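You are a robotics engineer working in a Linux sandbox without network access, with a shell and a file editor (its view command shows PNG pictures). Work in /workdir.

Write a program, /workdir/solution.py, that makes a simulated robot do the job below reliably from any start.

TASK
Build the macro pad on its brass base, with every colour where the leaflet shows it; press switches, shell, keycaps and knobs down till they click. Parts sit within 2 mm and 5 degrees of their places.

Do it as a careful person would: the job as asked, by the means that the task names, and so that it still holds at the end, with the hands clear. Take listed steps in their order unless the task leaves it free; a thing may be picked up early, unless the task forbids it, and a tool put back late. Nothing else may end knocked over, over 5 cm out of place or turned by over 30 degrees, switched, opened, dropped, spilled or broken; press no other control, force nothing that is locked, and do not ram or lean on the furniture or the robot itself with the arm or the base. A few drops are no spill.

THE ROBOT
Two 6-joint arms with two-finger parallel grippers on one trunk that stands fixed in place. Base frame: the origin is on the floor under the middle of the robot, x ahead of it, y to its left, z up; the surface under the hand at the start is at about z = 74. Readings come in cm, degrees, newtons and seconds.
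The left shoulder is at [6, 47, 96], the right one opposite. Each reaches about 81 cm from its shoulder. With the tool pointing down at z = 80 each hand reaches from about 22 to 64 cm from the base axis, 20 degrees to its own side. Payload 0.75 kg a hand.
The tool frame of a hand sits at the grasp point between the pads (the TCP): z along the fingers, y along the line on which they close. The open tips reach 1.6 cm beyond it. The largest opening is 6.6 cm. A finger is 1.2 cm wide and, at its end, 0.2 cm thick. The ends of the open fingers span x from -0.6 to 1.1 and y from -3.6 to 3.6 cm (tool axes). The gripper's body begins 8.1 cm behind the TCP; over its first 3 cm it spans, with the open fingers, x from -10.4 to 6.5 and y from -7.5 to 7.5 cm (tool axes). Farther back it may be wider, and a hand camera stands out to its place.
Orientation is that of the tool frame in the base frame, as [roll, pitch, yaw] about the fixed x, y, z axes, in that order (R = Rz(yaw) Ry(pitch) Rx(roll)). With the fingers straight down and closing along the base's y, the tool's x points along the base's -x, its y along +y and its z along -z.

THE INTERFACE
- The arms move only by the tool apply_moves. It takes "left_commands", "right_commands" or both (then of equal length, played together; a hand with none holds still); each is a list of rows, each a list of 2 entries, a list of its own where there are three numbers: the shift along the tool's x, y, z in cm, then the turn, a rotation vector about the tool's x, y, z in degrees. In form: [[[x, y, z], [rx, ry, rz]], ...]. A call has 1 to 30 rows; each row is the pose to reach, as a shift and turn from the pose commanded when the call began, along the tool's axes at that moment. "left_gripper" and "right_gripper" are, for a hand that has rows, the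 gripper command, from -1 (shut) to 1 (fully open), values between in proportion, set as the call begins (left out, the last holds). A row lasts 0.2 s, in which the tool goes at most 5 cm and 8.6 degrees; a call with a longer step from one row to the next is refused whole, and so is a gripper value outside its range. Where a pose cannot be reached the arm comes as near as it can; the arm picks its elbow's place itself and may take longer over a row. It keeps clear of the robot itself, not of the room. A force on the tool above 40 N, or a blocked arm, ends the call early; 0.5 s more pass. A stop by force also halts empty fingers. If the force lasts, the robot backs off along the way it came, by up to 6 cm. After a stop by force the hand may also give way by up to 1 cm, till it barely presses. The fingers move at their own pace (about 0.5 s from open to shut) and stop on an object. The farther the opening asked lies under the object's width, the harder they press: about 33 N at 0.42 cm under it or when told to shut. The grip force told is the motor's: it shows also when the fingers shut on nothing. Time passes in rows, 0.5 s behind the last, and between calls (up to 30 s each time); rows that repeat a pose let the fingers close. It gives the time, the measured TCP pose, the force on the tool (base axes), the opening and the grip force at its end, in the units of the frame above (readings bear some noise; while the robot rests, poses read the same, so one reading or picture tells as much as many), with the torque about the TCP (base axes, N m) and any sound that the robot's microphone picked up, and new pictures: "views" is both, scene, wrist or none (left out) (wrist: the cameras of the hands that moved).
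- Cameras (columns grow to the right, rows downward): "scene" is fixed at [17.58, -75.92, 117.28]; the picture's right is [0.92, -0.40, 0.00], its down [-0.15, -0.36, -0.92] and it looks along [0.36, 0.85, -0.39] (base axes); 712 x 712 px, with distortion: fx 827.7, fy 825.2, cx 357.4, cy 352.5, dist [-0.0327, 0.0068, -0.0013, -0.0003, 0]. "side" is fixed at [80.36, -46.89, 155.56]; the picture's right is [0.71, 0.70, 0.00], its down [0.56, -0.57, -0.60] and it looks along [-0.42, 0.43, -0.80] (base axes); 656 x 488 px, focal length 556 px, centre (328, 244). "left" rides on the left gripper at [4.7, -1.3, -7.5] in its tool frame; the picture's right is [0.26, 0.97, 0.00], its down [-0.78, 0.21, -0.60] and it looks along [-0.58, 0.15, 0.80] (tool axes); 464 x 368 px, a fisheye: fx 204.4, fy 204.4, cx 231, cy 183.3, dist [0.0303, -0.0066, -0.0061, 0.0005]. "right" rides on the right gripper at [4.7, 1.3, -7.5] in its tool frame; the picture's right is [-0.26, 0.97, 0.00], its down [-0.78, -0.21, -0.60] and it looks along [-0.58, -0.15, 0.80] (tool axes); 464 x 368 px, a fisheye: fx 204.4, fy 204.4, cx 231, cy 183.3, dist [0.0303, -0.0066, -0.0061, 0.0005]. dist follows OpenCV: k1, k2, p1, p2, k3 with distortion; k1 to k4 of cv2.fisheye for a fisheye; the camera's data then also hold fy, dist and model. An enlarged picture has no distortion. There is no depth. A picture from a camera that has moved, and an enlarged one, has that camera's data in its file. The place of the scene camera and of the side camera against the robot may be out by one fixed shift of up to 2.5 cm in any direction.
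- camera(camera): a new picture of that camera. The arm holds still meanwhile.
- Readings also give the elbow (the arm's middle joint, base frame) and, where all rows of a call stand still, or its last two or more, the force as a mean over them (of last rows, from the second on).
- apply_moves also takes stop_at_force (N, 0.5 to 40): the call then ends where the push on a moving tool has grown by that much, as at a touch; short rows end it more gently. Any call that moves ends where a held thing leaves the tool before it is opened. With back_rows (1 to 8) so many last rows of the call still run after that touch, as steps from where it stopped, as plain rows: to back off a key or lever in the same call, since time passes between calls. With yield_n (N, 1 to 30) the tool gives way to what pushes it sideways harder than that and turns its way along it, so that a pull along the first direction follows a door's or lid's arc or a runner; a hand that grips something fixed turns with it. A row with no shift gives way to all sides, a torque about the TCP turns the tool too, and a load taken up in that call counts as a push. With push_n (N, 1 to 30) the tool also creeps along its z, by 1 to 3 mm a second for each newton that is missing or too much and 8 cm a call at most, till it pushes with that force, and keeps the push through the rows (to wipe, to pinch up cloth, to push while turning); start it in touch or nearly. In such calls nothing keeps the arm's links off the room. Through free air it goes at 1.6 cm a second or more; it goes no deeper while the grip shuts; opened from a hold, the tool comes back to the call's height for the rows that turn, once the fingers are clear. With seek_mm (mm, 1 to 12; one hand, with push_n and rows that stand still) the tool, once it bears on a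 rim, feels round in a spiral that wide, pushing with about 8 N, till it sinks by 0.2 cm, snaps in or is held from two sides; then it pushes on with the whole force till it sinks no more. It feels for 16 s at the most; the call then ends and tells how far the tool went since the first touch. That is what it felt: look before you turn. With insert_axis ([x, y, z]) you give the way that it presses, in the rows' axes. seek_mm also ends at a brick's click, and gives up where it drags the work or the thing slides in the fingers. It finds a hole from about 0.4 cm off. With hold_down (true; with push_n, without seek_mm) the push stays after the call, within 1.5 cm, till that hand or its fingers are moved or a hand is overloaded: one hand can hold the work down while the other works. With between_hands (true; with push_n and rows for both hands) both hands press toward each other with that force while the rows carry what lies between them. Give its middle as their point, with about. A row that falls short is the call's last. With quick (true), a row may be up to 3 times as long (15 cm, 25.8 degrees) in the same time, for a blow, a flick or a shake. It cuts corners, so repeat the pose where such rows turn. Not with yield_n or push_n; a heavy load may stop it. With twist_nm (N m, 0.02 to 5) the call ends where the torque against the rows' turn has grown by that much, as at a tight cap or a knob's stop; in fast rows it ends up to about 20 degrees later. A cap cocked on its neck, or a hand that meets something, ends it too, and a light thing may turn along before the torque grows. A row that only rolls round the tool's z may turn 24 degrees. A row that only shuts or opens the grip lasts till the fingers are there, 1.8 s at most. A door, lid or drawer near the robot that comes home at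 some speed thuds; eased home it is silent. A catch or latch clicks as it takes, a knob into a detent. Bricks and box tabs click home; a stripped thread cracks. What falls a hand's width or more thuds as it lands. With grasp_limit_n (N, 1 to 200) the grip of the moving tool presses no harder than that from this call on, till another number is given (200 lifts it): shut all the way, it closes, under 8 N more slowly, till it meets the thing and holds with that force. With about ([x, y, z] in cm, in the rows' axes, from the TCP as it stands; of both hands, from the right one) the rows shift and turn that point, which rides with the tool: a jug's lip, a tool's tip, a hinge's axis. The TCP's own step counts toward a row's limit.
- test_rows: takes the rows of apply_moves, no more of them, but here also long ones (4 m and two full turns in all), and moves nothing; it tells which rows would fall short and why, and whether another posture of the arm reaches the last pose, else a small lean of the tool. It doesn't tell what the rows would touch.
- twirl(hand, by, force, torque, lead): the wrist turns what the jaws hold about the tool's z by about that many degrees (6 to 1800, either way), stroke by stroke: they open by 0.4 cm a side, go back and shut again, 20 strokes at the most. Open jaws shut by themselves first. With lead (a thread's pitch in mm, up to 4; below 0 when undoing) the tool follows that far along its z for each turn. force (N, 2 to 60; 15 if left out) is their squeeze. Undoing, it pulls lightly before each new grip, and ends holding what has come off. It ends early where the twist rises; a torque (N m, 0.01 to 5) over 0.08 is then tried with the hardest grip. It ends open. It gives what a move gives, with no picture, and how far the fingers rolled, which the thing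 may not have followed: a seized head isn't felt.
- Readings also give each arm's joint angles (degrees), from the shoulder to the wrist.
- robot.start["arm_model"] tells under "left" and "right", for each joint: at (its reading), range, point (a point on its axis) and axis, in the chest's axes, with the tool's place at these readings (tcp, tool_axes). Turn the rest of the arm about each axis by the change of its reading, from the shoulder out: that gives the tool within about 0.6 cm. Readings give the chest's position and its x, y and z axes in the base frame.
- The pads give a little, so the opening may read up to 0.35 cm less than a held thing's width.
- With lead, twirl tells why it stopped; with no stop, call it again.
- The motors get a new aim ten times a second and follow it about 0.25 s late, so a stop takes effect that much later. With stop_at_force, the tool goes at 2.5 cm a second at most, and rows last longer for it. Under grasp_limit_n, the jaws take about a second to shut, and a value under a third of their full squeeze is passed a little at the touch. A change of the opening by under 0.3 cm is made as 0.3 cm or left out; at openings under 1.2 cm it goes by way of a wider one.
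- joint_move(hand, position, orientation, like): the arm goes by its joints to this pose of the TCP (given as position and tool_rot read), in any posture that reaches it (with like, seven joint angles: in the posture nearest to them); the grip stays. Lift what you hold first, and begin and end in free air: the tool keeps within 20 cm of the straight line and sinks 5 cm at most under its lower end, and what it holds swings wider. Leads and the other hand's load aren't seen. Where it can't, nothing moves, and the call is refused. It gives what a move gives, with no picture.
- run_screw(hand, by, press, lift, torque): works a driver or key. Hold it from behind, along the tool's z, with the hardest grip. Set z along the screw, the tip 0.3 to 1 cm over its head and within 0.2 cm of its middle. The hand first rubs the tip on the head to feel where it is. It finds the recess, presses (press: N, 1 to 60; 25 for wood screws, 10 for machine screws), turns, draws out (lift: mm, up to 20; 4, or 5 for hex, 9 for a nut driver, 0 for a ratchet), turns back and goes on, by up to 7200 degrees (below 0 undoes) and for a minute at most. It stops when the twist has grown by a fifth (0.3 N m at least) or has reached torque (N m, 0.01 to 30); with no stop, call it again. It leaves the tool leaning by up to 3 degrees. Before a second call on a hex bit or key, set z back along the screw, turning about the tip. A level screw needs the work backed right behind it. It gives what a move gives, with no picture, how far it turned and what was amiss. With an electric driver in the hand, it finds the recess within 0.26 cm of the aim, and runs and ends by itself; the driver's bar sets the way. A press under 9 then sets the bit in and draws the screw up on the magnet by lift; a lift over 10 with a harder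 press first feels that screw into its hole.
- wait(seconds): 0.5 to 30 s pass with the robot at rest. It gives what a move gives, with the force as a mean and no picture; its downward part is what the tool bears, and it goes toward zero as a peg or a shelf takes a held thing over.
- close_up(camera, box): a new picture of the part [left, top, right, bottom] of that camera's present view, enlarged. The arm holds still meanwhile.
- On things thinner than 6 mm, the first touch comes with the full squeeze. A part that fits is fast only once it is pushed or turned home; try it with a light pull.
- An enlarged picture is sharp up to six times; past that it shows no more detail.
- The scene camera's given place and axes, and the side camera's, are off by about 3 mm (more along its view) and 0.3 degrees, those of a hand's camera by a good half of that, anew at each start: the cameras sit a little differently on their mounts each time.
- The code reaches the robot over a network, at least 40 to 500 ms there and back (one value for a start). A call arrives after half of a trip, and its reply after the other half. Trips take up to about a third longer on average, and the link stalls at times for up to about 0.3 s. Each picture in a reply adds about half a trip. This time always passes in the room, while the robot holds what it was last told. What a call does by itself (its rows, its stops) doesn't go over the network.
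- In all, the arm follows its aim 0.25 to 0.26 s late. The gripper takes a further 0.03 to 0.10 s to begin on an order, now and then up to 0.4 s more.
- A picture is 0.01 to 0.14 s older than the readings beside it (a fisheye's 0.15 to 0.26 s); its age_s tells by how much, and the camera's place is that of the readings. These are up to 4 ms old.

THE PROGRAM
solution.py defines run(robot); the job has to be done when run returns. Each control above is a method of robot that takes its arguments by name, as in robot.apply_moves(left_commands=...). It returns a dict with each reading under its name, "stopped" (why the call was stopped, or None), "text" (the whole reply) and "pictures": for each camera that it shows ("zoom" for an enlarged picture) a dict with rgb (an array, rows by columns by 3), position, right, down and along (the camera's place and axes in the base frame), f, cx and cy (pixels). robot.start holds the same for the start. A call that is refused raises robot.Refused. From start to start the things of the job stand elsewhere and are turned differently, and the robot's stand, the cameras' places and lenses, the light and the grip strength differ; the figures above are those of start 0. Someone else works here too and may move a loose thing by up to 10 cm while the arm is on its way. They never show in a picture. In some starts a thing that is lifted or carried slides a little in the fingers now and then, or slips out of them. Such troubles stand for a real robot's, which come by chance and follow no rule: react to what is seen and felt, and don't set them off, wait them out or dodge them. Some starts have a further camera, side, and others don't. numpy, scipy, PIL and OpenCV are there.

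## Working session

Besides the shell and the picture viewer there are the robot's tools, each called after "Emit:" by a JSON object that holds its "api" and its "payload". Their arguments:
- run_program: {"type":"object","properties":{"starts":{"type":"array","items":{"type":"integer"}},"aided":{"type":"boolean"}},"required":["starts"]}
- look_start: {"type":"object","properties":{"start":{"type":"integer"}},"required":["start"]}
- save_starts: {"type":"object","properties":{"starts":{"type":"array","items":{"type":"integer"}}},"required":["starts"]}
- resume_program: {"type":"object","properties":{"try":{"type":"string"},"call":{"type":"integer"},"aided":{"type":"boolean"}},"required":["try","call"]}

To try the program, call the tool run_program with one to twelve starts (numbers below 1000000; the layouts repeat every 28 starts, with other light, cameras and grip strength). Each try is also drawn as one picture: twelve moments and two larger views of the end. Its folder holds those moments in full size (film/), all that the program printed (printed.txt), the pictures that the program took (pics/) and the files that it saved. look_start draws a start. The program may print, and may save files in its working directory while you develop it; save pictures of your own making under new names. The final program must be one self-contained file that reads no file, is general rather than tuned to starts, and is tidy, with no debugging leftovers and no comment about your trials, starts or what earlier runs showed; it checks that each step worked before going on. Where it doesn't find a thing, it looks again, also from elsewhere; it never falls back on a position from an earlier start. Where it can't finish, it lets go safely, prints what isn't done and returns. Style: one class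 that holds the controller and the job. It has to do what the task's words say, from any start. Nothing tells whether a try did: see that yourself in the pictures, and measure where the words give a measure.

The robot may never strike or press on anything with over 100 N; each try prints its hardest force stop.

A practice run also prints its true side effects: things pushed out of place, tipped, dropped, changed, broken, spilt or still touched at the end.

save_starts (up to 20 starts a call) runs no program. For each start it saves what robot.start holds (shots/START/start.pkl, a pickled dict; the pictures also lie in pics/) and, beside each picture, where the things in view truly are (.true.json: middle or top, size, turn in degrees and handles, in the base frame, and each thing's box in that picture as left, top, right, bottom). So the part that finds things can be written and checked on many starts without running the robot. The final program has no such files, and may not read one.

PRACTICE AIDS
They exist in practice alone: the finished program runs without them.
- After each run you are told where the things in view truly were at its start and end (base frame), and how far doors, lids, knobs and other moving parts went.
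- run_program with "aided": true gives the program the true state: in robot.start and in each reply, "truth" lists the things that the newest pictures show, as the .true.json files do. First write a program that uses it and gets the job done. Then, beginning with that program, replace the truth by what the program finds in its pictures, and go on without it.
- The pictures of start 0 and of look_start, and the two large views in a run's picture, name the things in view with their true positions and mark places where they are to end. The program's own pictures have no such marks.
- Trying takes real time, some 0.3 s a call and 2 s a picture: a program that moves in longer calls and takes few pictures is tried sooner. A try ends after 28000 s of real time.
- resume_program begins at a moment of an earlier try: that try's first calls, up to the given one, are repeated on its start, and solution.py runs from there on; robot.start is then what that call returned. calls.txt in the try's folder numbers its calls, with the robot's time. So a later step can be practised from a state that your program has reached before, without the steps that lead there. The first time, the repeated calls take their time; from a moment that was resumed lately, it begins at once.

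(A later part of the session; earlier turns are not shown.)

```bash
cd /workdir; cat > tmp/tab.py <<'E'
import json,glob,pickle,sys
for s in range(32):
    T={}
    for f in glob.glob(f'shots/{s}/pics/*.true.json'):
        for t in json.load(open(f))['things']: T[t['name']]=t
    d=pickle.load(open(f'shots/{s}/start.pkl','rb'))
    print('==',s,list(d['pictures']),d['left_position'],d['right_position'],d['chest position'], d['chest axes'][0], 'scene',d['pictures']['scene']['position'])
    for n in sorted(T):
        if any(k in n for k in('board','plate','shell','tray','white','gold')) or 'pad' not in n or 'base' in n:
            t=T[n]; print('   ',n,t['centre'],t['yaw'],t['tilt'],t['foot_top_z'])
E
python3 tmp/tab.py
```

```text
== 0 ['scene', 'right', 'left', 'side'] [35.17, 4.11, 98.98] [38.54, -30.83, 98.82] [-0.01, 0.01, 95.99] [1.0, 0.0004, 0.0] scene [ 17.58 -75.92 117.28]
    black key parts tray [50.8, -27.0, 74.7] -90.0 0 [74.0, 75.4]
    cream pad shell [43.0, 28.6, 76.2] 95.0 3 [75.2, 77.1]
    gold pad knob [45.8, -30.5, 75.1] -90.0 0 [74.4, 75.9]
    green pad board [55.0, 26.5, 76.4] -90.0 0 [75.2, 77.5]
    silver pad plate [63.1, 26.5, 75.4] -90.0 0 [75.2, 75.7]
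    white pad switch [55.8, -27.0, 75.8] -90.0 0 [74.9, 76.7]
== 1 ['scene', 'right', 'left', 'side'] [35.35, 1.53, 97.42] [43.36, -39.19, 97.56] [0.02, 0.02, 96.0] [1.0, 0.0, 0.0] scene [  -7.31 -102.67  128.23]
    brass pad base [49.0, 0.0, 75.1] -90.0 0 [74.0, 76.2]
    cream pad shell [43.3, 26.4, 76.1] 10.0 6 [74.4, 77.8]
    gold pad knob [46.5, -30.0, 75.1] -90.0 0 [74.4, 75.9]
    green pad board [56.6, 17.2, 76.5] -91.0 2 [75.1, 77.9]
    silver pad plate [63.1, 26.5, 75.4] -90.0 0 [75.2, 75.7]
    white pad switch [56.5, -26.5, 75.8] -90.0 0 [74.9, 76.7]
== 2 ['scene', 'right', 'left', 'side'] [34.46, 8.17, 104.31] [31.58, -16.04, 106.8] [-0.01, 0.0, 96.01] [1.0, 0.0, 0.0] scene [ 19.03 -55.83 140.24]
    brass pad base [49.0, 10.0, 75.1] -90.0 0 [74.0, 76.2]
    cream pad shell [42.5, 36.9, 76.2] -66.0 2 [75.2, 77.2]
    gold pad knob [45.5, -19.6, 75.1] -94.0 0 [74.4, 75.9]
    green pad board [56.0, 26.2, 76.5] -86.0 2 [75.1, 78.0]
    silver pad plate [63.1, 36.5, 75.4] -90.0 0 [75.2, 75.7]
    white pad switch [55.7, -16.8, 75.8] -94.0 0 [74.9, 76.7]
== 3 ['scene', 'right', 'left', 'side'] [28.98, 1.52, 104.09] [36.0, -27.18, 104.79] [0.01, 0.01, 96.01] [1.0, 0.0, 0.0] scene [ 29.99 -74.51 134.62]
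    black key parts tray [50.6, -27.7, 74.7] -94.0 0 [74.0, 75.4]
    cream pad shell [46.9, 26.5, 76.0] -90.0 0 [75.2, 76.8]
    gold pad knob [45.3, -30.8, 75.1] -94.0 0 [74.4, 75.9]
    green pad board [55.0, 26.5, 76.4] -90.0 0 [75.2, 77.5]
    silver pad plate [63.1, 26.5, 75.4] -90.0 0 [75.2, 75.7]
    white pad switch [55.5, -28.0, 75.8] -94.0 0 [74.9, 76.7]
== 4 ['scene', 'right', 'left', 'side'] [28.9, 1.98, 104.5] [36.33, -34.39, 106.49] [0.0, -0.01, 96.02] [1.0, 0.0, 0.0] scene [ 11.98 -71.12 122.99]
    black key parts tray [50.9, -27.6, 74.7] -89.0 0 [74.0, 75.4]
    cream pad shell [46.9, 26.5, 76.0] -90.0 0 [75.2, 76.8]
    gold pad knob [46.0, -31.2, 75.1] -89.0 0 [74.4, 75.9]
    green pad board [55.0, 26.5, 76.4] -90.0 0 [75.2, 77.5]
    silver pad plate [63.1, 26.5, 75.4] -90.0 0 [75.2, 75.7]
    white pad switch [55.9, -27.5, 75.8] -89.0 0 [74.9, 76.7]
== 5 ['scene', 'right', 'left', 'side'] [28.41, 5.86, 105.93] [32.86, -25.89, 107.58] [0.0, 0.01, 96.02] [1.0, 0.0, 0.0] scene [ 27.79 -75.43 103.98]
    brass pad base [54.0, 5.0, 75.1] -90.0 0 [74.0, 76.2]
    cream pad shell [51.9, 31.5, 76.0] -90.0 0 [75.2, 76.8]
    gold pad knob [51.8, -25.7, 75.1] -87.0 0 [74.4, 75.9]
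    green pad board [60.0, 31.5, 76.4] -90.0 0 [75.2, 77.5]
    silver pad plate [68.1, 31.5, 75.4] -90.0 0 [75.2, 75.7]
    white pad switch [61.6, -21.8, 75.8] -87.0 0 [74.9, 76.7]
== 6 ['scene', 'right', 'left', 'side'] [34.36, 8.66, 101.14] [38.26, -28.45, 104.54] [0.02, 0.01, 96.0] [1.0, 0.0, 0.0] scene [ 28.52 -55.53 149.4 ]
    brass pad base [54.0, 5.0, 75.1] -90.0 0 [74.0, 76.2]
    cream pad shell [51.9, 31.5, 76.0] -90.0 0 [75.2, 76.8]
    gold pad knob [51.5, -25.0, 75.1] -90.0 0 [74.4, 75.9]
    green pad board [59.9, 33.7, 76.4] -78.0 0 [75.2, 77.5]
    silver pad plate [68.1, 31.5, 75.4] -90.0 0 [75.2, 75.7]
    white pad switch [61.5, -21.5, 75.8] -90.0 0 [74.9, 76.7]
== 7 ['scene', 'right', 'left', 'side'] [34.35, 8.63, 99.82] [36.95, -19.49, 100.11] [0.0, 0.0, 96.01] [1.0, 0.0, 0.0] scene [ 24.34  82.69 134.15]
    brass pad base [49.0, 10.0, 75.1] -90.0 0 [74.0, 76.2]
    cream pad shell [46.5, 30.8, 76.0] 97.0 2 [75.0, 77.1]
    gold pad knob [45.6, -21.1, 75.1] -94.0 0 [74.4, 75.9]
    green pad board [55.6, 41.6, 76.4] -86.0 6 [74.4, 78.4]
    silver pad plate [63.1, 36.5, 75.4] -90.0 0 [75.2, 75.7]
    white pad switch [55.8, -18.2, 75.8] -94.0 0 [74.9, 76.7]
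== 8 ['scene', 'right', 'left', 'side'] [28.75, 3.73, 104.69] [42.39, -31.03, 100.71] [-0.0, 0.01, 96.01] [1.0, 0.0, 0.0] scene [ 27.82 -71.52 134.55]
    black key parts tray [51.3, -26.9, 74.7] -92.0 0 [74.0, 75.4]
    cream pad shell [44.2, 20.0, 76.1] -117.0 2 [75.0, 77.2]
    gold pad knob [46.1, -30.2, 75.1] -92.0 0 [74.4, 75.9]
    green pad board [55.0, 26.5, 76.4] -90.0 0 [75.2, 77.5]
    silver pad plate [63.1, 26.5, 75.4] -90.0 0 [75.2, 75.7]
    white pad switch [56.3, -27.1, 75.8] -92.0 0 [74.9, 76.7]
== 9 ['scene', 'right', 'left', 'side'] [32.91, 13.04, 98.9] [43.45, -23.37, 98.5] [-0.01, 0.01, 95.99] [1.0, 0.0, 0.0] scene [ 18.54  78.97 136.92]
    black key parts tray [51.5, -11.5, 74.7] -90.0 0 [74.0, 75.4]
    cream pad shell [45.2, 41.8, 76.1] -101.0 2 [75.2, 77.0]
    gold pad knob [46.5, -15.0, 75.1] -90.0 0 [74.4, 75.9]
    green pad board [55.0, 41.5, 76.4] -90.0 0 [75.2, 77.5]
    silver pad plate [63.1, 41.5, 75.4] -90.0 0 [75.2, 75.7]
    white pad switch [56.5, -11.5, 75.8] -90.0 0 [74.9, 76.7]
== 10 ['scene', 'right', 'left', 'side'] [28.93, -0.17, 95.0] [41.88, -39.2, 104.47] [0.0, -0.0, 96.0] [1.0, 0.0, 0.0] scene [ 37.23 -80.26 133.32]
    brass pad base [49.0, -5.0, 75.1] -90.0 0 [74.0, 76.2]
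    cream pad shell [45.6, 20.9, 76.1] -112.0 1 [75.2, 77.0]
    gold pad knob [46.2, -34.8, 75.1] -91.0 0 [74.4, 75.9]
    green pad board [55.0, 21.5, 76.4] -90.0 0 [75.2, 77.5]
    silver pad plate [63.1, 21.5, 75.4] -90.0 0 [75.2, 75.7]
    white pad switch [56.2, -31.6, 75.8] -91.0 0 [74.9, 76.7]
== 11 ['scene', 'right', 'left', 'side'] [34.04, 9.72, 100.38] [38.67, -21.52, 103.27] [0.0, 0.01, 95.99] [1.0, 0.0, 0.0] scene [ 12.62 -62.   106.44]
    brass pad base [49.0, 15.0, 75.1] -90.0 0 [74.0, 76.2]
    cream pad shell [46.6, 42.1, 76.0] -91.0 0 [75.2, 76.8]
    gold pad knob [44.9, -16.0, 75.1] -96.0 0 [74.4, 75.9]
    green pad board [55.2, 38.7, 76.5] -82.0 1 [75.2, 77.8]
    silver pad plate [62.8, 41.8, 75.4] -91.0 0 [75.2, 75.7]
    white pad switch [55.2, -13.5, 75.8] -96.0 0 [74.9, 76.7]
== 12 ['scene', 'right', 'left', 'side'] [42.76, 21.67, 98.14] [37.87, -17.62, 99.11] [-0.01, -0.02, 96.01] [1.0, 0.0, 0.0] scene [ 53.94 -46.25 150.06]
    brass pad base [49.0, 15.0, 75.1] -90.0 0 [74.0, 76.2]
    cream pad shell [46.8, 39.2, 76.0] 91.0 0 [75.2, 76.8]
    gold pad knob [46.5, -15.0, 75.1] -90.0 0 [74.4, 75.9]
    green pad board [55.0, 41.5, 76.4] -90.0 0 [75.2, 77.5]
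    silver pad plate [63.1, 41.5, 75.4] -90.0 0 [75.2, 75.7]
    white pad switch [56.5, -11.5, 75.8] -90.0 0 [74.9, 76.7]
== 13 ['scene', 'right', 'left', 'side'] [28.93, -0.88, 95.03] [34.03, -36.32, 107.36] [0.0, 0.0, 96.0] [1.0, 0.0, 0.0] scene [ 32.51 -75.41 139.56]
    brass pad base [49.0, -5.0, 75.1] -90.0 0 [74.0, 76.2]
    cream pad shell [46.9, 21.5, 76.0] -90.0 0 [75.2, 76.8]
    gold pad knob [46.5, -35.0, 75.1] -90.0 0 [74.4, 75.9]
    green pad board [55.0, 21.5, 76.4] -90.0 0 [75.2, 77.5]
    silver pad plate [63.1, 21.5, 75.4] -90.0 0 [75.2, 75.7]
    white pad switch [56.5, -31.5, 75.8] -90.0 0 [74.9, 76.7]
== 14 ['scene', 'right', 'left', 'side'] [28.69, 4.41, 105.33] [44.07, -31.04, 99.52] [-0.0, 0.0, 96.0] [1.0, 0.0, 0.0] scene [   0.81 -106.38  116.31]
    black key parts tray [55.4, -27.8, 74.7] -92.0 0 [74.0, 75.4]
    cream pad shell [51.9, 26.5, 76.0] -90.0 0 [75.2, 76.8]
    gold pad knob [50.3, -31.1, 75.1] -92.0 0 [74.4, 75.9]
    green pad board [60.0, 26.5, 76.4] -90.0 0 [75.2, 77.5]
    silver pad plate [68.1, 26.5, 75.4] -90.0 0 [75.2, 75.7]
    white pad switch [60.4, -27.9, 75.8] -92.0 0 [74.9, 76.7]
== 15 ['scene', 'right', 'left', 'side'] [39.02, 14.96, 98.03] [35.84, -21.58, 106.38] [-0.01, -0.01, 96.01] [1.0, 0.0, 0.0] scene [ 35.4  -64.41 133.73]
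    brass pad base [49.0, 10.0, 75.1] -90.0 0 [74.0, 76.2]
    cream pad shell [46.9, 36.5, 76.0] -90.0 0 [75.2, 76.8]
    gold pad knob [46.5, -20.0, 75.1] -90.0 0 [74.4, 75.9]
    green pad board [55.0, 36.5, 76.4] -90.0 0 [75.2, 77.5]
    silver pad plate [63.1, 36.5, 75.4] -90.0 0 [75.2, 75.7]
    white pad switch [56.5, -16.5, 75.8] -90.0 0 [74.9, 76.7]
== 16 ['scene', 'right', 'left', 'side'] [34.42, 8.27, 102.22] [31.35, -16.45, 105.69] [0.0, -0.01, 96.01] [1.0, 0.0004, 0.0] scene [ 16.89 -67.33 115.59]
    brass pad base [54.0, 5.0, 75.1] -90.0 0 [74.0, 76.2]
    cream pad shell [51.9, 31.5, 76.0] -90.0 0 [75.2, 76.8]
    gold pad knob [51.5, -25.0, 75.1] -90.0 0 [74.4, 75.9]
    green pad board [60.0, 31.5, 76.4] -90.0 0 [75.2, 77.5]
    silver pad plate [68.1, 31.5, 75.4] -90.0 0 [75.2, 75.7]
    white pad switch [61.5, -21.5, 75.8] -90.0 0 [74.9, 76.7]
== 17 ['scene', 'right', 'left', 'side'] [34.99, 5.43, 97.24] [39.12, -29.65, 104.31] [-0.0, 0.01, 96.01] [1.0, 0.0, 0.0] scene [  2.91 -61.81 108.54]
    brass pad base [54.0, 5.0, 75.1] -90.0 0 [74.0, 76.2]
    cream pad shell [51.9, 31.5, 76.0] -90.0 0 [75.2, 76.8]
    gold pad knob [51.0, -25.0, 75.1] -92.0 0 [74.4, 75.9]
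    green pad board [60.0, 31.5, 76.4] -90.0 0 [75.2, 77.5]
    silver pad plate [68.1, 31.5, 75.4] -90.0 0 [75.2, 75.7]
    white pad switch [61.2, -21.9, 75.8] -92.0 0 [74.9, 76.7]
== 18 ['scene', 'right', 'left', 'side'] [34.36, 8.55, 100.66] [33.22, -25.45, 106.8] [-0.01, -0.0, 96.0] [1.0, 0.0004, 0.0] scene [ 18.7  -71.8  118.74]
    brass pad base [49.0, 5.0, 75.1] -90.0 0 [74.0, 76.2]
    cream pad shell [42.4, 27.8, 76.2] -51.0 0 [75.4, 77.0]
    gold pad knob [46.1, -26.5, 75.1] -90.0 0 [74.4, 75.9]
    green pad board [55.0, 31.5, 76.4] -90.0 0 [75.2, 77.5]
    silver pad plate [63.1, 31.5, 75.4] -90.0 0 [75.2, 75.7]
    white pad switch [56.0, -23.0, 75.8] -90.0 0 [74.9, 76.7]
== 19 ['scene', 'right', 'left', 'side'] [34.89, 6.37, 103.75] [33.22, -29.28, 99.02] [0.0, 0.0, 96.01] [1.0, 0.0004, 0.0] scene [ 21.05 -51.91 151.17]
    black key parts tray [56.5, -26.5, 74.7] -90.0 0 [74.0, 75.4]
    cream pad shell [47.9, 27.3, 76.2] -105.0 2 [75.2, 77.1]
    gold pad knob [51.5, -30.0, 75.1] -90.0 0 [74.4, 75.9]
    green pad board [59.5, 27.9, 76.4] -90.0 0 [75.2, 77.5]
    silver pad plate [67.6, 27.9, 75.4] -90.0 0 [75.2, 75.7]
    white pad switch [61.5, -26.5, 75.8] -90.0 0 [74.9, 76.7]
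== 20 ['scene', 'right', 'left', 'side'] [28.06, 7.39, 106.74] [44.78, -29.03, 101.23] [0.0, -0.01, 96.0] [1.0, 0.0, 0.0] scene [ 21.51 -72.32 115.78]
    black key parts tray [51.5, -21.5, 74.7] -90.0 0 [74.0, 75.4]
    cream pad shell [45.8, 27.3, 76.2] -69.0 0 [75.4, 77.0]
    gold pad knob [46.5, -25.0, 75.1] -90.0 0 [74.4, 75.9]
    green pad board [55.0, 31.5, 76.4] -90.0 0 [75.2, 77.5]
    silver pad plate [63.1, 31.5, 75.4] -90.0 0 [75.2, 75.7]
    white pad switch [56.5, -21.5, 75.8] -90.0 0 [74.9, 76.7]
== 21 ['scene', 'right', 'left', 'side'] [34.7, 7.25, 101.58] [41.46, -38.11, 107.22] [-0.01, -0.0, 96.0] [1.0, 0.0, 0.0] scene [ 24.94 -82.35 105.24]
    brass pad base [49.0, 0.0, 75.1] -90.0 0 [74.0, 76.2]
    cream pad shell [46.9, 26.5, 76.0] -90.0 0 [75.2, 76.8]
    gold pad knob [46.6, -30.3, 75.1] -88.0 0 [74.4, 75.9]
    green pad board [55.0, 26.5, 76.4] -90.0 0 [75.2, 77.5]
    silver pad plate [63.1, 26.5, 75.4] -90.0 0 [75.2, 75.7]
    white pad switch [56.5, -26.4, 75.8] -88.0 0 [74.9, 76.7]
== 22 ['scene', 'right', 'left', 'side'] [34.98, 5.76, 102.09] [40.85, -33.13, 107.23] [0.01, 0.01, 96.0] [1.0, 0.0, 0.0] scene [  6.55 -61.23 118.94]
    brass pad base [54.0, 5.0, 75.1] -90.0 0 [74.0, 76.2]
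    cream pad shell [51.6, 33.4, 76.0] -91.0 0 [75.2, 76.8]
    gold pad knob [50.5, -25.7, 75.1] -90.0 0 [74.4, 75.9]
    green pad board [59.7, 33.2, 76.4] -91.0 0 [75.2, 77.5]
    silver pad plate [67.8, 33.0, 75.4] -91.0 0 [75.2, 75.7]
    white pad switch [60.5, -22.2, 75.8] -90.0 0 [74.9, 76.7]
== 23 ['scene', 'right', 'left', 'side'] [39.31, 14.25, 97.97] [32.1, -15.06, 105.54] [-0.01, -0.0, 95.99] [1.0, 0.0, 0.0] scene [ 27.06 -55.04 143.56]
    brass pad base [49.0, 10.0, 75.1] -90.0 0 [74.0, 76.2]
    cream pad shell [45.7, 31.2, 76.0] 92.0 2 [74.9, 77.1]
    gold pad knob [46.5, -20.0, 75.1] -90.0 0 [74.4, 75.9]
    green pad board [55.0, 36.5, 76.4] -90.0 0 [75.2, 77.5]
    silver pad plate [63.1, 36.5, 75.4] -90.0 0 [75.2, 75.7]
    white pad switch [56.5, -16.5, 75.8] -90.0 0 [74.9, 76.7]
== 24 ['scene', 'right', 'left', 'side'] [38.5, 16.29, 97.53] [38.27, -16.83, 97.51] [0.01, -0.01, 96.01] [1.0, 0.0, 0.0] scene [ 13.57 -68.26 104.92]
    brass pad base [49.0, 10.0, 75.1] -90.0 0 [74.0, 76.2]
    cream pad shell [44.5, 32.8, 76.2] -92.0 0 [75.4, 77.0]
    gold pad knob [45.8, -20.9, 75.1] -91.0 0 [74.4, 75.9]
    green pad board [50.4, 45.8, 76.6] -179.0 0 [75.4, 77.7]
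    silver pad plate [63.1, 36.5, 75.4] -90.0 0 [75.2, 75.7]
    white pad switch [55.9, -17.7, 75.8] -91.0 0 [74.9, 76.7]
== 25 ['scene', 'right', 'left', 'side'] [35.32, 2.55, 101.51] [31.99, -31.72, 101.35] [0.01, -0.01, 95.98] [1.0, 0.0, 0.0] scene [  9.35 -75.24 108.16]
    brass pad base [49.0, 0.0, 75.1] -90.0 0 [74.0, 76.2]
    cream pad shell [47.5, 21.9, 76.0] 88.0 5 [74.4, 77.6]
    gold pad knob [45.7, -30.6, 75.1] -95.0 0 [74.4, 75.9]
    green pad board [56.1, 27.9, 76.4] -101.0 0 [75.2, 77.5]
    silver pad plate [63.1, 26.5, 75.4] -90.0 0 [75.2, 75.7]
    white pad switch [55.9, -28.0, 75.8] -95.0 0 [74.9, 76.7]
== 26 ['scene', 'right', 'left', 'side'] [35.31, 2.61, 99.74] [40.5, -34.6, 100.1] [-0.01, 0.0, 95.99] [1.0, 0.0, 0.0] scene [  0.28 -73.42 114.62]
    black key parts tray [51.1, -33.1, 74.7] -92.0 0 [74.0, 75.4]
    cream pad shell [46.9, 21.5, 76.0] -90.0 0 [75.2, 76.8]
    gold pad knob [46.0, -36.4, 75.1] -92.0 0 [74.4, 75.9]
    green pad board [57.2, 26.2, 76.4] 87.0 2 [74.9, 77.8]
    silver pad plate [63.1, 21.5, 75.4] -90.0 0 [75.2, 75.7]
    white pad switch [56.1, -33.2, 75.8] -92.0 0 [74.9, 76.7]
== 27 ['scene', 'right', 'left', 'side'] [33.64, 11.09, 102.64] [30.99, -17.08, 105.51] [-0.01, 0.01, 95.99] [1.0, 0.0, 0.0] scene [ 30.99 -71.28 123.87]
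    brass pad base [54.0, 5.0, 75.1] -90.0 0 [74.0, 76.2]
    cream pad shell [47.9, 31.0, 76.2] 122.0 2 [75.2, 77.2]
    gold pad knob [51.6, -25.5, 75.1] -89.0 0 [74.4, 75.9]
    green pad board [60.0, 31.5, 76.4] -90.0 0 [75.2, 77.5]
    silver pad plate [68.1, 31.5, 75.4] -90.0 0 [75.2, 75.7]
    white pad switch [61.5, -21.8, 75.8] -89.0 0 [74.9, 76.7]
== 28 ['scene', 'right', 'left', 'side'] [29.05, 1.4, 106.74] [44.86, -39.61, 98.69] [-0.01, 0.01, 95.99] [1.0, 0.0, 0.0] scene [  6.25 -71.72 114.24]
    black key parts tray [50.8, -27.0, 74.7] -90.0 0 [74.0, 75.4]
    cream pad shell [43.0, 28.6, 76.2] 95.0 3 [75.2, 77.1]
    gold pad knob [45.8, -30.5, 75.1] -90.0 0 [74.4, 75.9]
    green pad board [55.0, 26.5, 76.4] -90.0 0 [75.2, 77.5]
    silver pad plate [63.1, 26.5, 75.4] -90.0 0 [75.2, 75.7]
    white pad switch [55.8, -27.0, 75.8] -90.0 0 [74.9, 76.7]
== 29 ['scene', 'right', 'left', 'side'] [35.22, 4.05, 100.83] [39.77, -35.77, 98.03] [0.01, -0.01, 95.99] [1.0, 0.0, 0.0] scene [ 56.87 -71.38 136.61]
    black key parts tray [51.5, -26.5, 74.7] -90.0 0 [74.0, 75.4]
    cream pad shell [43.3, 26.4, 76.1] 10.0 6 [74.4, 77.8]
    gold pad knob [46.5, -30.0, 75.1] -90.0 0 [74.4, 75.9]
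    green pad board [56.6, 17.2, 76.5] -91.0 2 [75.1, 77.9]
    silver pad plate [63.1, 26.5, 75.4] -90.0 0 [75.2, 75.7]
    white pad switch [56.5, -26.5, 75.8] -90.0 0 [74.9, 76.7]
== 30 ['scene', 'right', 'left', 'side'] [27.46, 9.22, 105.38] [39.73, -29.71, 102.46] [0.0, 0.0, 96.01] [1.0, 0.0, 0.0] scene [  0.36  87.99 168.73]
    black key parts tray [50.7, -16.5, 74.7] -94.0 0 [74.0, 75.4]
    cream pad shell [42.5, 36.9, 76.2] -66.0 2 [75.2, 77.2]
    gold pad knob [45.5, -19.6, 75.1] -94.0 0 [74.4, 75.9]
    green pad board [56.0, 26.2, 76.5] -86.0 2 [75.1, 78.0]
    silver pad plate [63.1, 36.5, 75.4] -90.0 0 [75.2, 75.7]
    white pad switch [55.7, -16.8, 75.8] -94.0 0 [74.9, 76.7]
== 31 ['scene', 'right', 'left', 'side'] [34.83, 6.34, 102.93] [44.53, -32.34, 102.65] [-0.02, 0.01, 96.0] [1.0, 0.0, 0.0] scene [  16.96 -103.29  150.47]
    black key parts tray [50.6, -27.7, 74.7] -94.0 0 [74.0, 75.4]
    cream pad shell [46.9, 26.5, 76.0] -90.0 0 [75.2, 76.8]
    gold pad knob [45.3, -30.8, 75.1] -94.0 0 [74.4, 75.9]
    green pad board [55.0, 26.5, 76.4] -90.0 0 [75.2, 77.5]
    silver pad plate [63.1, 26.5, 75.4] -90.0 0 [75.2, 75.7]
    white pad switch [55.5, -28.0, 75.8] -94.0 0 [74.9, 76.7]
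```

```bash
cd /workdir; python3 -c "
import cv2, numpy as np
for a,rng in (('a',[1,2,7,8,18,24]),('b',[25,26,27,23,19,11])):
    ims=[cv2.imread(f'shots/{i}/pics/000_side.png') for i in rng]
    print([i.shape for i in ims])
    ims=[cv2.resize(i,(656,488)) for i in ims]
    cv2.imwrite(f'tmp/m{a}.png',np.vstack([np.hstack(ims[:3]),np.hstack(ims[3:])]))
import pickle
for s in range(32):
    d=pickle.load(open(f'shots/{s}/start.pkl','rb'))
    p=d['pictures']
    print(s,[(k,p[k]['rgb'].shape[:2],p[k]['f'],p[k].get('model')) for k in p], p['side']['position'])
"; cat > solution.py <<'E'
import numpy as np
def run(robot):
    r = robot.close_up(camera="scene", box=[450,130,712,480])
    r = robot.close_up(camera="scene", box=[480,190,600,310])
    r = robot.close_up(camera="scene", box=[560,340,690,470])
    r = robot.close_up(camera="scene", box=[280,360,410,480])
    r = robot.close_up(camera="scene", box=[170,270,300,380])
    r = robot.close_up(camera="scene", box=[400,450,620,640])
    r = robot.close_up(camera="side", box=[320,215,440,315])
    r = robot.close_up(camera="side", box=[410,120,590,280])
    r = robot.close_up(camera="side", box=[220,320,360,450])
    r = robot.close_up(camera="right", box=[180,80,340,210])
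    print({k:(v if k!='rgb' else v.shape) for k,v in r['pictures']['zoom'].items()})
    print(r['text'])
E
```

```text
[(488, 656, 3), (488, 656, 3), (488, 656, 3), (488, 656, 3), (488, 656, 3), (488, 656, 3)]
[(488, 656, 3), (488, 656, 3), (488, 656, 3), (488, 656, 3), (488, 656, 3), (488, 656, 3)]
0 [('scene', (712, 712), 827.7, 'radial'), ('right', (368, 464), 204.4, 'fisheye'), ('left', (368, 464), 204.4, 'fisheye'), ('side', (488, 656), 555.8, None)] [ 80.36 -46.89 155.56]
1 [('scene', (712, 712), 926.0, 'radial'), ('right', (368, 464), 204.4, 'fisheye'), ('left', (368, 464), 204.4, 'fisheye'), ('side', (488, 656), 626.8, None)] [ 25.43 -11.42 174.06]
2 [('scene', (712, 712), 871.1, 'radial'), ('right', (368, 464), 204.4, 'fisheye'), ('left', (368, 464), 204.4, 'fisheye'), ('side', (488, 656), 639.2, None)] [  1.26  78.68 114.91]
3 [('scene', (712, 712), 792.4, 'radial'), ('right', (368, 464), 204.4, 'fisheye'), ('left', (368, 464), 204.4, 'fisheye'), ('side', (488, 656), 670.4, None)] [  3.64  65.03 126.27]
4 [('scene', (712, 712), 795.2, 'radial'), ('right', (368, 464), 204.4, 'fisheye'), ('left', (368, 464), 204.4, 'fisheye'), ('side', (488, 656), 621.0, None)] [ 14.05  -3.81 169.85]
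5 [('scene', (712, 712), 926.0, 'radial'), ('right', (368, 464), 204.4, 'fisheye'), ('left', (368, 464), 204.4, 'fisheye'), ('side', (488, 656), 670.4, None)] [ 30.79   8.62 173.79]
6 [('scene', (712, 712), 763.7, 'radial'), ('right', (368, 464), 204.4, 'fisheye'), ('left', (368, 464), 204.4, 'fisheye'), ('side', (488, 656), 642.4, None)] [ 30.84  -2.03 175.79]
7 [('scene', (712, 712), 745.1, 'radial'), ('right', (368, 464), 204.4, 'fisheye'), ('left', (368, 464), 204.4, 'fisheye'), ('side', (488, 656), 527.0, None)] [ 70.86 -56.91 139.63]
8 [('scene', (712, 712), 917.1, 'radial'), ('right', (368, 464), 204.4, 'fisheye'), ('left', (368, 464), 204.4, 'fisheye'), ('side', (488, 656), 612.5, None)] [ 24.65  -3.34 173.83]
9 [('scene', (712, 712), 712.6, 'radial'), ('right', (368, 464), 204.4, 'fisheye'), ('left', (368, 464), 204.4, 'fisheye'), ('side', (488, 656), 670.4, None)] [ -5.87 -42.47 123.56]
10 [('scene', (712, 712), 825.5, 'radial'), ('right', (368, 464), 204.4, 'fisheye'), ('left', (368, 464), 204.4, 'fisheye'), ('side', (488, 656), 624.8, None)] [ 21.16 -10.88 173.43]
11 [('scene', (712, 712), 820.2, 'radial'), ('right', (368, 464), 204.4, 'fisheye'), ('left', (368, 464), 204.4, 'fisheye'), ('side', (488, 656), 603.0, None)] [ 13.59  15.91 170.35]
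12 [('scene', (712, 712), 710.4, 'radial'), ('right', (368, 464), 204.4, 'fisheye'), ('left', (368, 464), 204.4, 'fisheye'), ('side', (488, 656), 651.5, None)] [ 19.71  11.22 171.3 ]
13 [('scene', (712, 712), 772.3, 'radial'), ('right', (368, 464), 204.4, 'fisheye'), ('left', (368, 464), 204.4, 'fisheye'), ('side', (488, 656), 670.4, None)] [ -20.07 -102.12  116.36]
14 [('scene', (712, 712), 926.0, 'radial'), ('right', (368, 464), 204.4, 'fisheye'), ('left', (368, 464), 204.4, 'fisheye'), ('side', (488, 656), 626.8, None)] [ 33.01  -5.44 174.91]
15 [('scene', (712, 712), 765.9, 'radial'), ('right', (368, 464), 204.4, 'fisheye'), ('left', (368, 464), 204.4, 'fisheye'), ('side', (488, 656), 670.4, None)] [  4.74  70.3  133.66]
16 [('scene', (712, 712), 799.9, 'radial'), ('right', (368, 464), 204.4, 'fisheye'), ('left', (368, 464), 204.4, 'fisheye'), ('side', (488, 656), 658.3, None)] [ 25.57   5.49 171.59]
17 [('scene', (712, 712), 860.5, 'radial'), ('right', (368, 464), 204.4, 'fisheye'), ('left', (368, 464), 204.4, 'fisheye'), ('side', (488, 656), 603.7, None)] [ 54.83  -2.12 176.67]
18 [('scene', (712, 712), 757.9, 'radial'), ('right', (368, 464), 204.4, 'fisheye'), ('left', (368, 464), 204.4, 'fisheye'), ('side', (488, 656), 609.5, None)] [ 23.53  -6.55 173.27]
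19 [('scene', (712, 712), 757.8, 'radial'), ('right', (368, 464), 204.4, 'fisheye'), ('left', (368, 464), 204.4, 'fisheye'), ('side', (488, 656), 656.7, None)] [ 25.97   4.18 172.66]
20 [('scene', (712, 712), 847.1, 'radial'), ('right', (368, 464), 204.4, 'fisheye'), ('left', (368, 464), 204.4, 'fisheye'), ('side', (488, 656), 534.0, None)] [ 77.64 -43.63 154.46]
21 [('scene', (712, 712), 832.7, 'radial'), ('right', (368, 464), 204.4, 'fisheye'), ('left', (368, 464), 204.4, 'fisheye'), ('side', (488, 656), 551.3, None)] [ 66.96 -47.52 160.71]
22 [('scene', (712, 712), 743.0, 'radial'), ('right', (368, 464), 204.4, 'fisheye'), ('left', (368, 464), 204.4, 'fisheye'), ('side', (488, 656), 596.3, None)] [ 31.31  -2.22 174.21]
23 [('scene', (712, 712), 790.1, 'radial'), ('right', (368, 464), 204.4, 'fisheye'), ('left', (368, 464), 204.4, 'fisheye'), ('side', (488, 656), 641.5, None)] [ 58.98   5.69 175.9 ]
24 [('scene', (712, 712), 776.6, 'radial'), ('right', (368, 464), 204.4, 'fisheye'), ('left', (368, 464), 204.4, 'fisheye'), ('side', (488, 656), 670.4, None)] [ 15.84  89.98 104.85]
25 [('scene', (712, 712), 806.3, 'radial'), ('right', (368, 464), 204.4, 'fisheye'), ('left', (368, 464), 204.4, 'fisheye'), ('side', (488, 656), 670.4, None)] [ 12.06 -65.66 187.39]
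26 [('scene', (712, 712), 884.2, 'radial'), ('right', (368, 464), 204.4, 'fisheye'), ('left', (368, 464), 204.4, 'fisheye'), ('side', (488, 656), 535.5, None)] [ 66.19 -77.27 136.27]
27 [('scene', (712, 712), 839.0, 'radial'), ('right', (368, 464), 204.4, 'fisheye'), ('left', (368, 464), 204.4, 'fisheye'), ('side', (488, 656), 659.9, None)] [ 35.37   7.19 175.11]
28 [('scene', (712, 712), 802.7, 'radial'), ('right', (368, 464), 204.4, 'fisheye'), ('left', (368, 464), 204.4, 'fisheye'), ('side', (488, 656), 564.9, None)] [ 79.54 -39.94 160.2 ]
29 [('scene', (712, 712), 738.0, 'radial'), ('right', (368, 464), 204.4, 'fisheye'), ('left', (368, 464), 204.4, 'fisheye'), ('side', (488, 656), 670.4, None)] [ 20.    -7.21 171.22]
30 [('scene', (712, 712), 926.0, 'radial'), ('right', (368, 464), 204.4, 'fisheye'), ('left', (368, 464), 204.4, 'fisheye'), ('side', (488, 656), 577.5, None)] [ 57.52 -58.54 143.94]
31 [('scene', (712, 712), 926.0, 'radial'), ('right', (368, 464), 204.4, 'fisheye'), ('left', (368, 464), 204.4, 'fisheye'), ('side', (488, 656), 591.0, None)] [ 29.68   1.54 176.99]
```

View /workdir/tmp/ma.png

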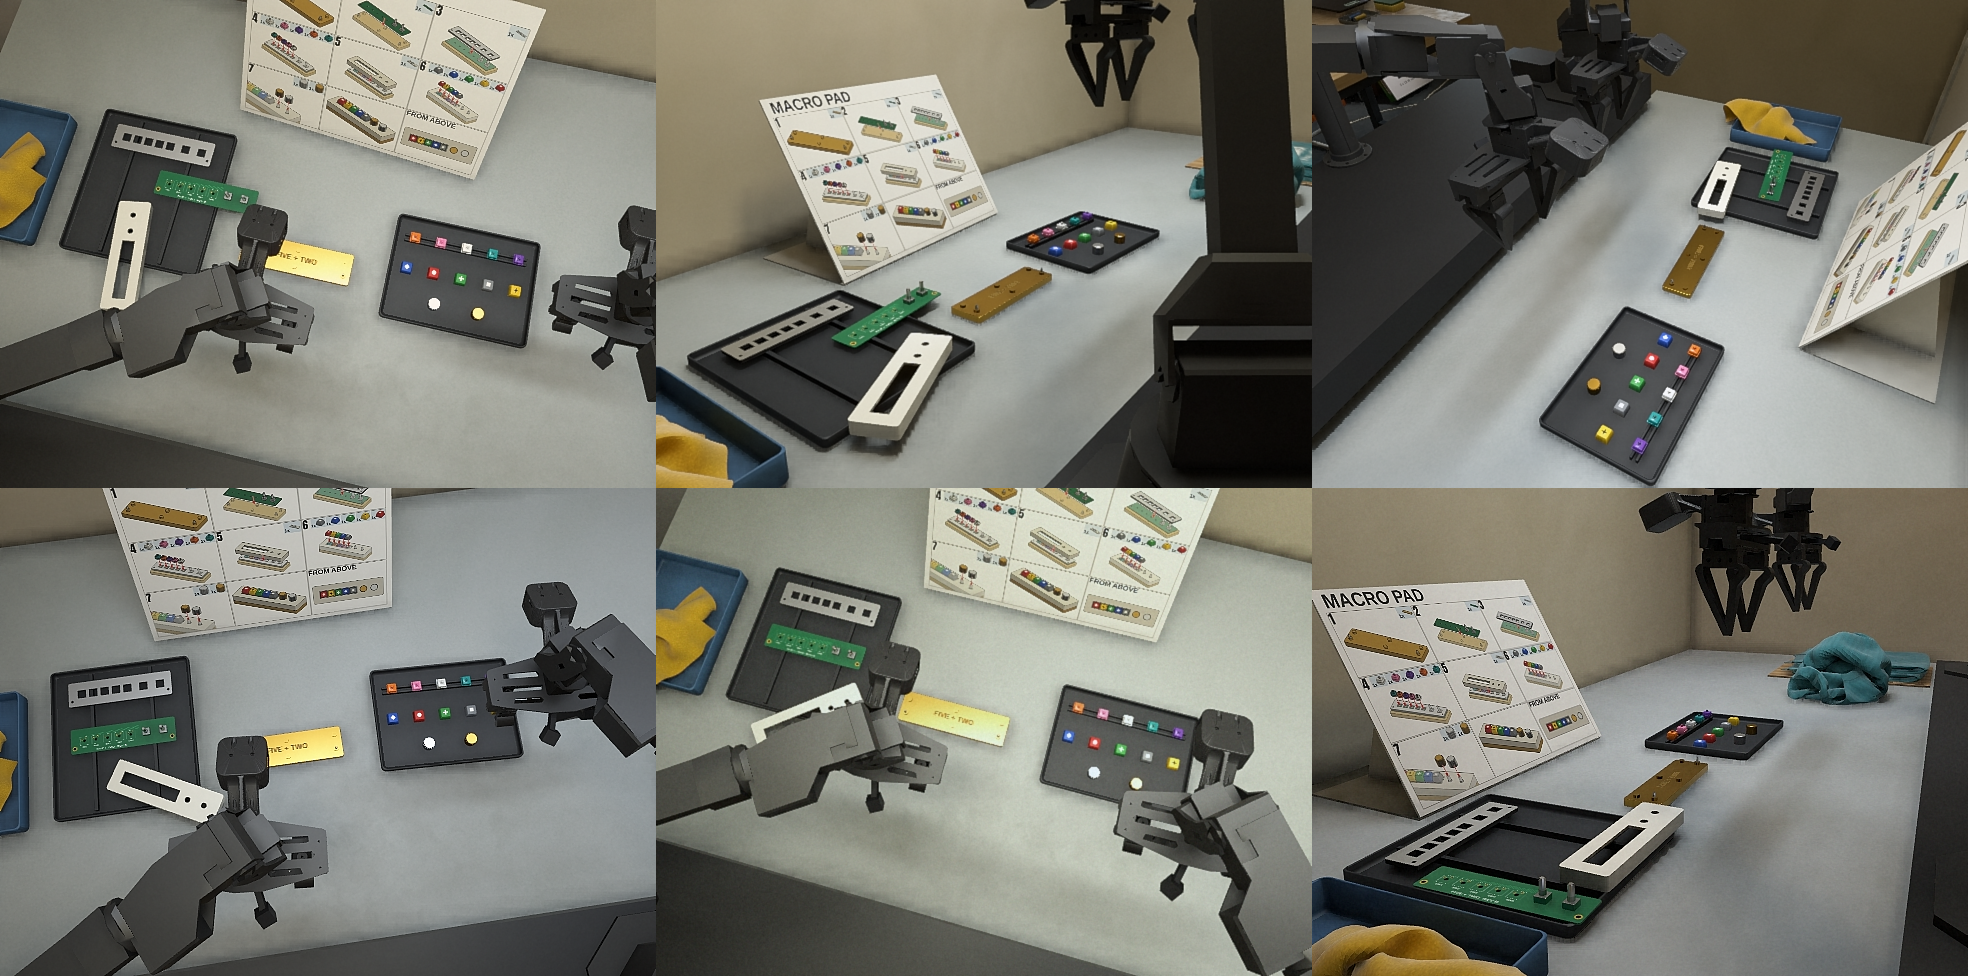

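Emit:
{"api": "run_program", "payload": {"starts": [0], "aided": true}}

```text
start 0: the program ran to its end; ended at 2 s after 10 calls; force stops 0; side effects: none; picture: runs/003_start0/film.png
truly, at the start (base frame, cm): green pad board middle [55.0, 26.5, 76.4], turned -90.0 degrees; silver pad plate middle [63.1, 26.5, 75.4], turned -90.0 degrees; cream pad shell middle [43.0, 28.6, 76.2], turned 95.0 degrees; teal pad switch middle [55.8, -31.2, 75.8], turned -90.0 degrees; orange pad switch middle [55.8, -18.6, 75.8], turned -90.0 degrees; purple pad switch middle [55.8, -35.4, 75.8], turned -90.0 degrees; pink pad switch middle [55.8, -22.8, 75.8], turned -90.0 degrees; white pad switch middle [55.8, -27.0, 75.8], turned -90.0 degrees; red pad keycap middle [50.8, -22.6, 75.0], turned -90.0 degrees; yellow pad keycap middle [50.8, -35.8, 75.0], turned -90.0 degrees; green pad keycap middle [50.8, -27.0, 75.0], turned -90.0 degrees; blue pad keycap middle [50.8, -18.2, 75.0], turned -90.0 degrees; grey pad keycap middle [50.8, -31.4, 75.0], turned -90.0 degrees; gold pad knob middle [45.8, -30.5, 75.1], turned -90.0 degrees; silver pad knob middle [45.8, -23.5, 75.1], turned -90.0 degrees; black key parts tray middle [50.8, -27.0, 74.7], turned -90.0 degrees
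truly, at the end (base frame, cm): green pad board middle [55.0, 26.5, 76.4], turned -90.0 degrees; silver pad plate middle [63.1, 26.5, 75.4], turned -90.0 degrees; cream pad shell middle [43.0, 28.6, 76.2], turned 95.0 degrees; teal pad switch middle [55.8, -31.2, 75.8], turned -90.0 degrees; orange pad switch middle [55.8, -18.6, 75.8], turned -90.0 degrees; purple pad switch middle [55.8, -35.4, 75.8], turned -90.0 degrees; pink pad switch middle [55.8, -22.8, 75.8], turned -90.0 degrees; white pad switch middle [55.8, -27.0, 75.8], turned -90.0 degrees; red pad keycap middle [50.8, -22.6, 75.0], turned -90.0 degrees; yellow pad keycap middle [50.8, -35.8, 75.0], turned -90.0 degrees; green pad keycap middle [50.8, -27.0, 75.0], turned -90.0 degrees; blue pad keycap middle [50.8, -18.2, 75.0], turned -90.0 degrees; grey pad keycap middle [50.8, -31.4, 75.0], turned -90.0 degrees; gold pad knob middle [45.8, -30.5, 75.1], turned -90.0 degrees; silver pad knob middle [45.8, -23.5, 75.1], turned -90.0 degrees; black key parts tray middle [50.8, -27.0, 74.7], turned -90.0 degrees
{'position': array([ 33.88, -29.62, 106.41]), 'right': array([ 0.2534,  0.9673, -0.0058]), 'down': array([ 0.781 , -0.2011,  0.5913]), 'along': array([ 0.5709, -0.1544, -0.8064]), 'f': 504.3, 'cx': 139.4, 'cy': 349.3, 'age_s': 0.217, 'rgb': (464, 464, 3)}
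2.47 times; it has an f, cx and cy of its own
```

```bash
cd /workdir; ls -R runs/003_start0; cat runs/003_start0/calls.txt; python3 -c "
import cv2,glob
for f in sorted(glob.glob('runs/003_start0/pics/*.png')): print(f,cv2.imread(f).shape)"
```

```text
runs/003_start0:
calls.txt
film
film.png
pics
printed.txt
solution.py

runs/003_start0/film:
00_0s.png
01_0s.png
02_0s.png
03_0s.png
04_0s.png
05_0s.png
06_2s.png
07_2s.png
08_2s.png
09_2s.png
10_2s.png
11_2s.png

runs/003_start0/pics:
000_left.json
000_left.png
000_right.json
000_right.png
000_scene.json
000_scene.png
000_side.json
000_side.png
001_zoom.json
001_zoom.png
002_zoom.json
002_zoom.png
003_zoom.json
003_zoom.png
004_zoom.json
004_zoom.png
005_zoom.json
005_zoom.png
006_zoom.json
006_zoom.png
007_zoom.json
007_zoom.png
008_zoom.json
008_zoom.png
009_zoom.json
009_zoom.png
010_zoom.json
010_zoom.png
1 0.1 s close_up
2 0.4 s close_up
3 0.6 s close_up
4 0.9 s close_up
5 1.1 s close_up
6 1.4 s close_up
7 1.6 s close_up
8 1.9 s close_up
9 2.1 s close_up
10 2.3 s close_up
runs/003_start0/pics/000_left.png (368, 464, 3)
runs/003_start0/pics/000_right.png (368, 464, 3)
runs/003_start0/pics/000_scene.png (712, 712, 3)
runs/003_start0/pics/000_side.png (488, 656, 3)
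runs/003_start0/pics/001_zoom.png (712, 712, 3)
runs/003_start0/pics/002_zoom.png (712, 712, 3)
runs/003_start0/pics/003_zoom.png (712, 712, 3)
runs/003_start0/pics/004_zoom.png (712, 712, 3)
runs/003_start0/pics/005_zoom.png (712, 712, 3)
runs/003_start0/pics/006_zoom.png (712, 712, 3)
runs/003_start0/pics/007_zoom.png (488, 656, 3)
runs/003_start0/pics/008_zoom.png (488, 656, 3)
runs/003_start0/pics/009_zoom.png (488, 656, 3)
runs/003_start0/pics/010_zoom.png (464, 464, 3)
```

```bash
cd /workdir; python3 -c "
import cv2,numpy as np
ims=[cv2.imread(f'runs/003_start0/pics/00{i}_zoom.png') for i in range(1,7)]
cv2.imwrite('tmp/a.png',np.vstack([np.hstack(ims[:3]),np.hstack(ims[3:])]))
ims=[cv2.resize(cv2.imread(f'runs/003_start0/pics/{i:03d}_zoom.png'),None,fx=1,fy=1) for i in range(7,11)]
o=np.zeros((976,1312,3),np.uint8)
for k,i in enumerate(ims): o[(k//2)*488:(k//2)*488+i.shape[0],(k%2)*656:(k%2)*656+i.shape[1]]=i
cv2.imwrite('tmp/b.png',o)
"
```

```text
(no output)
```

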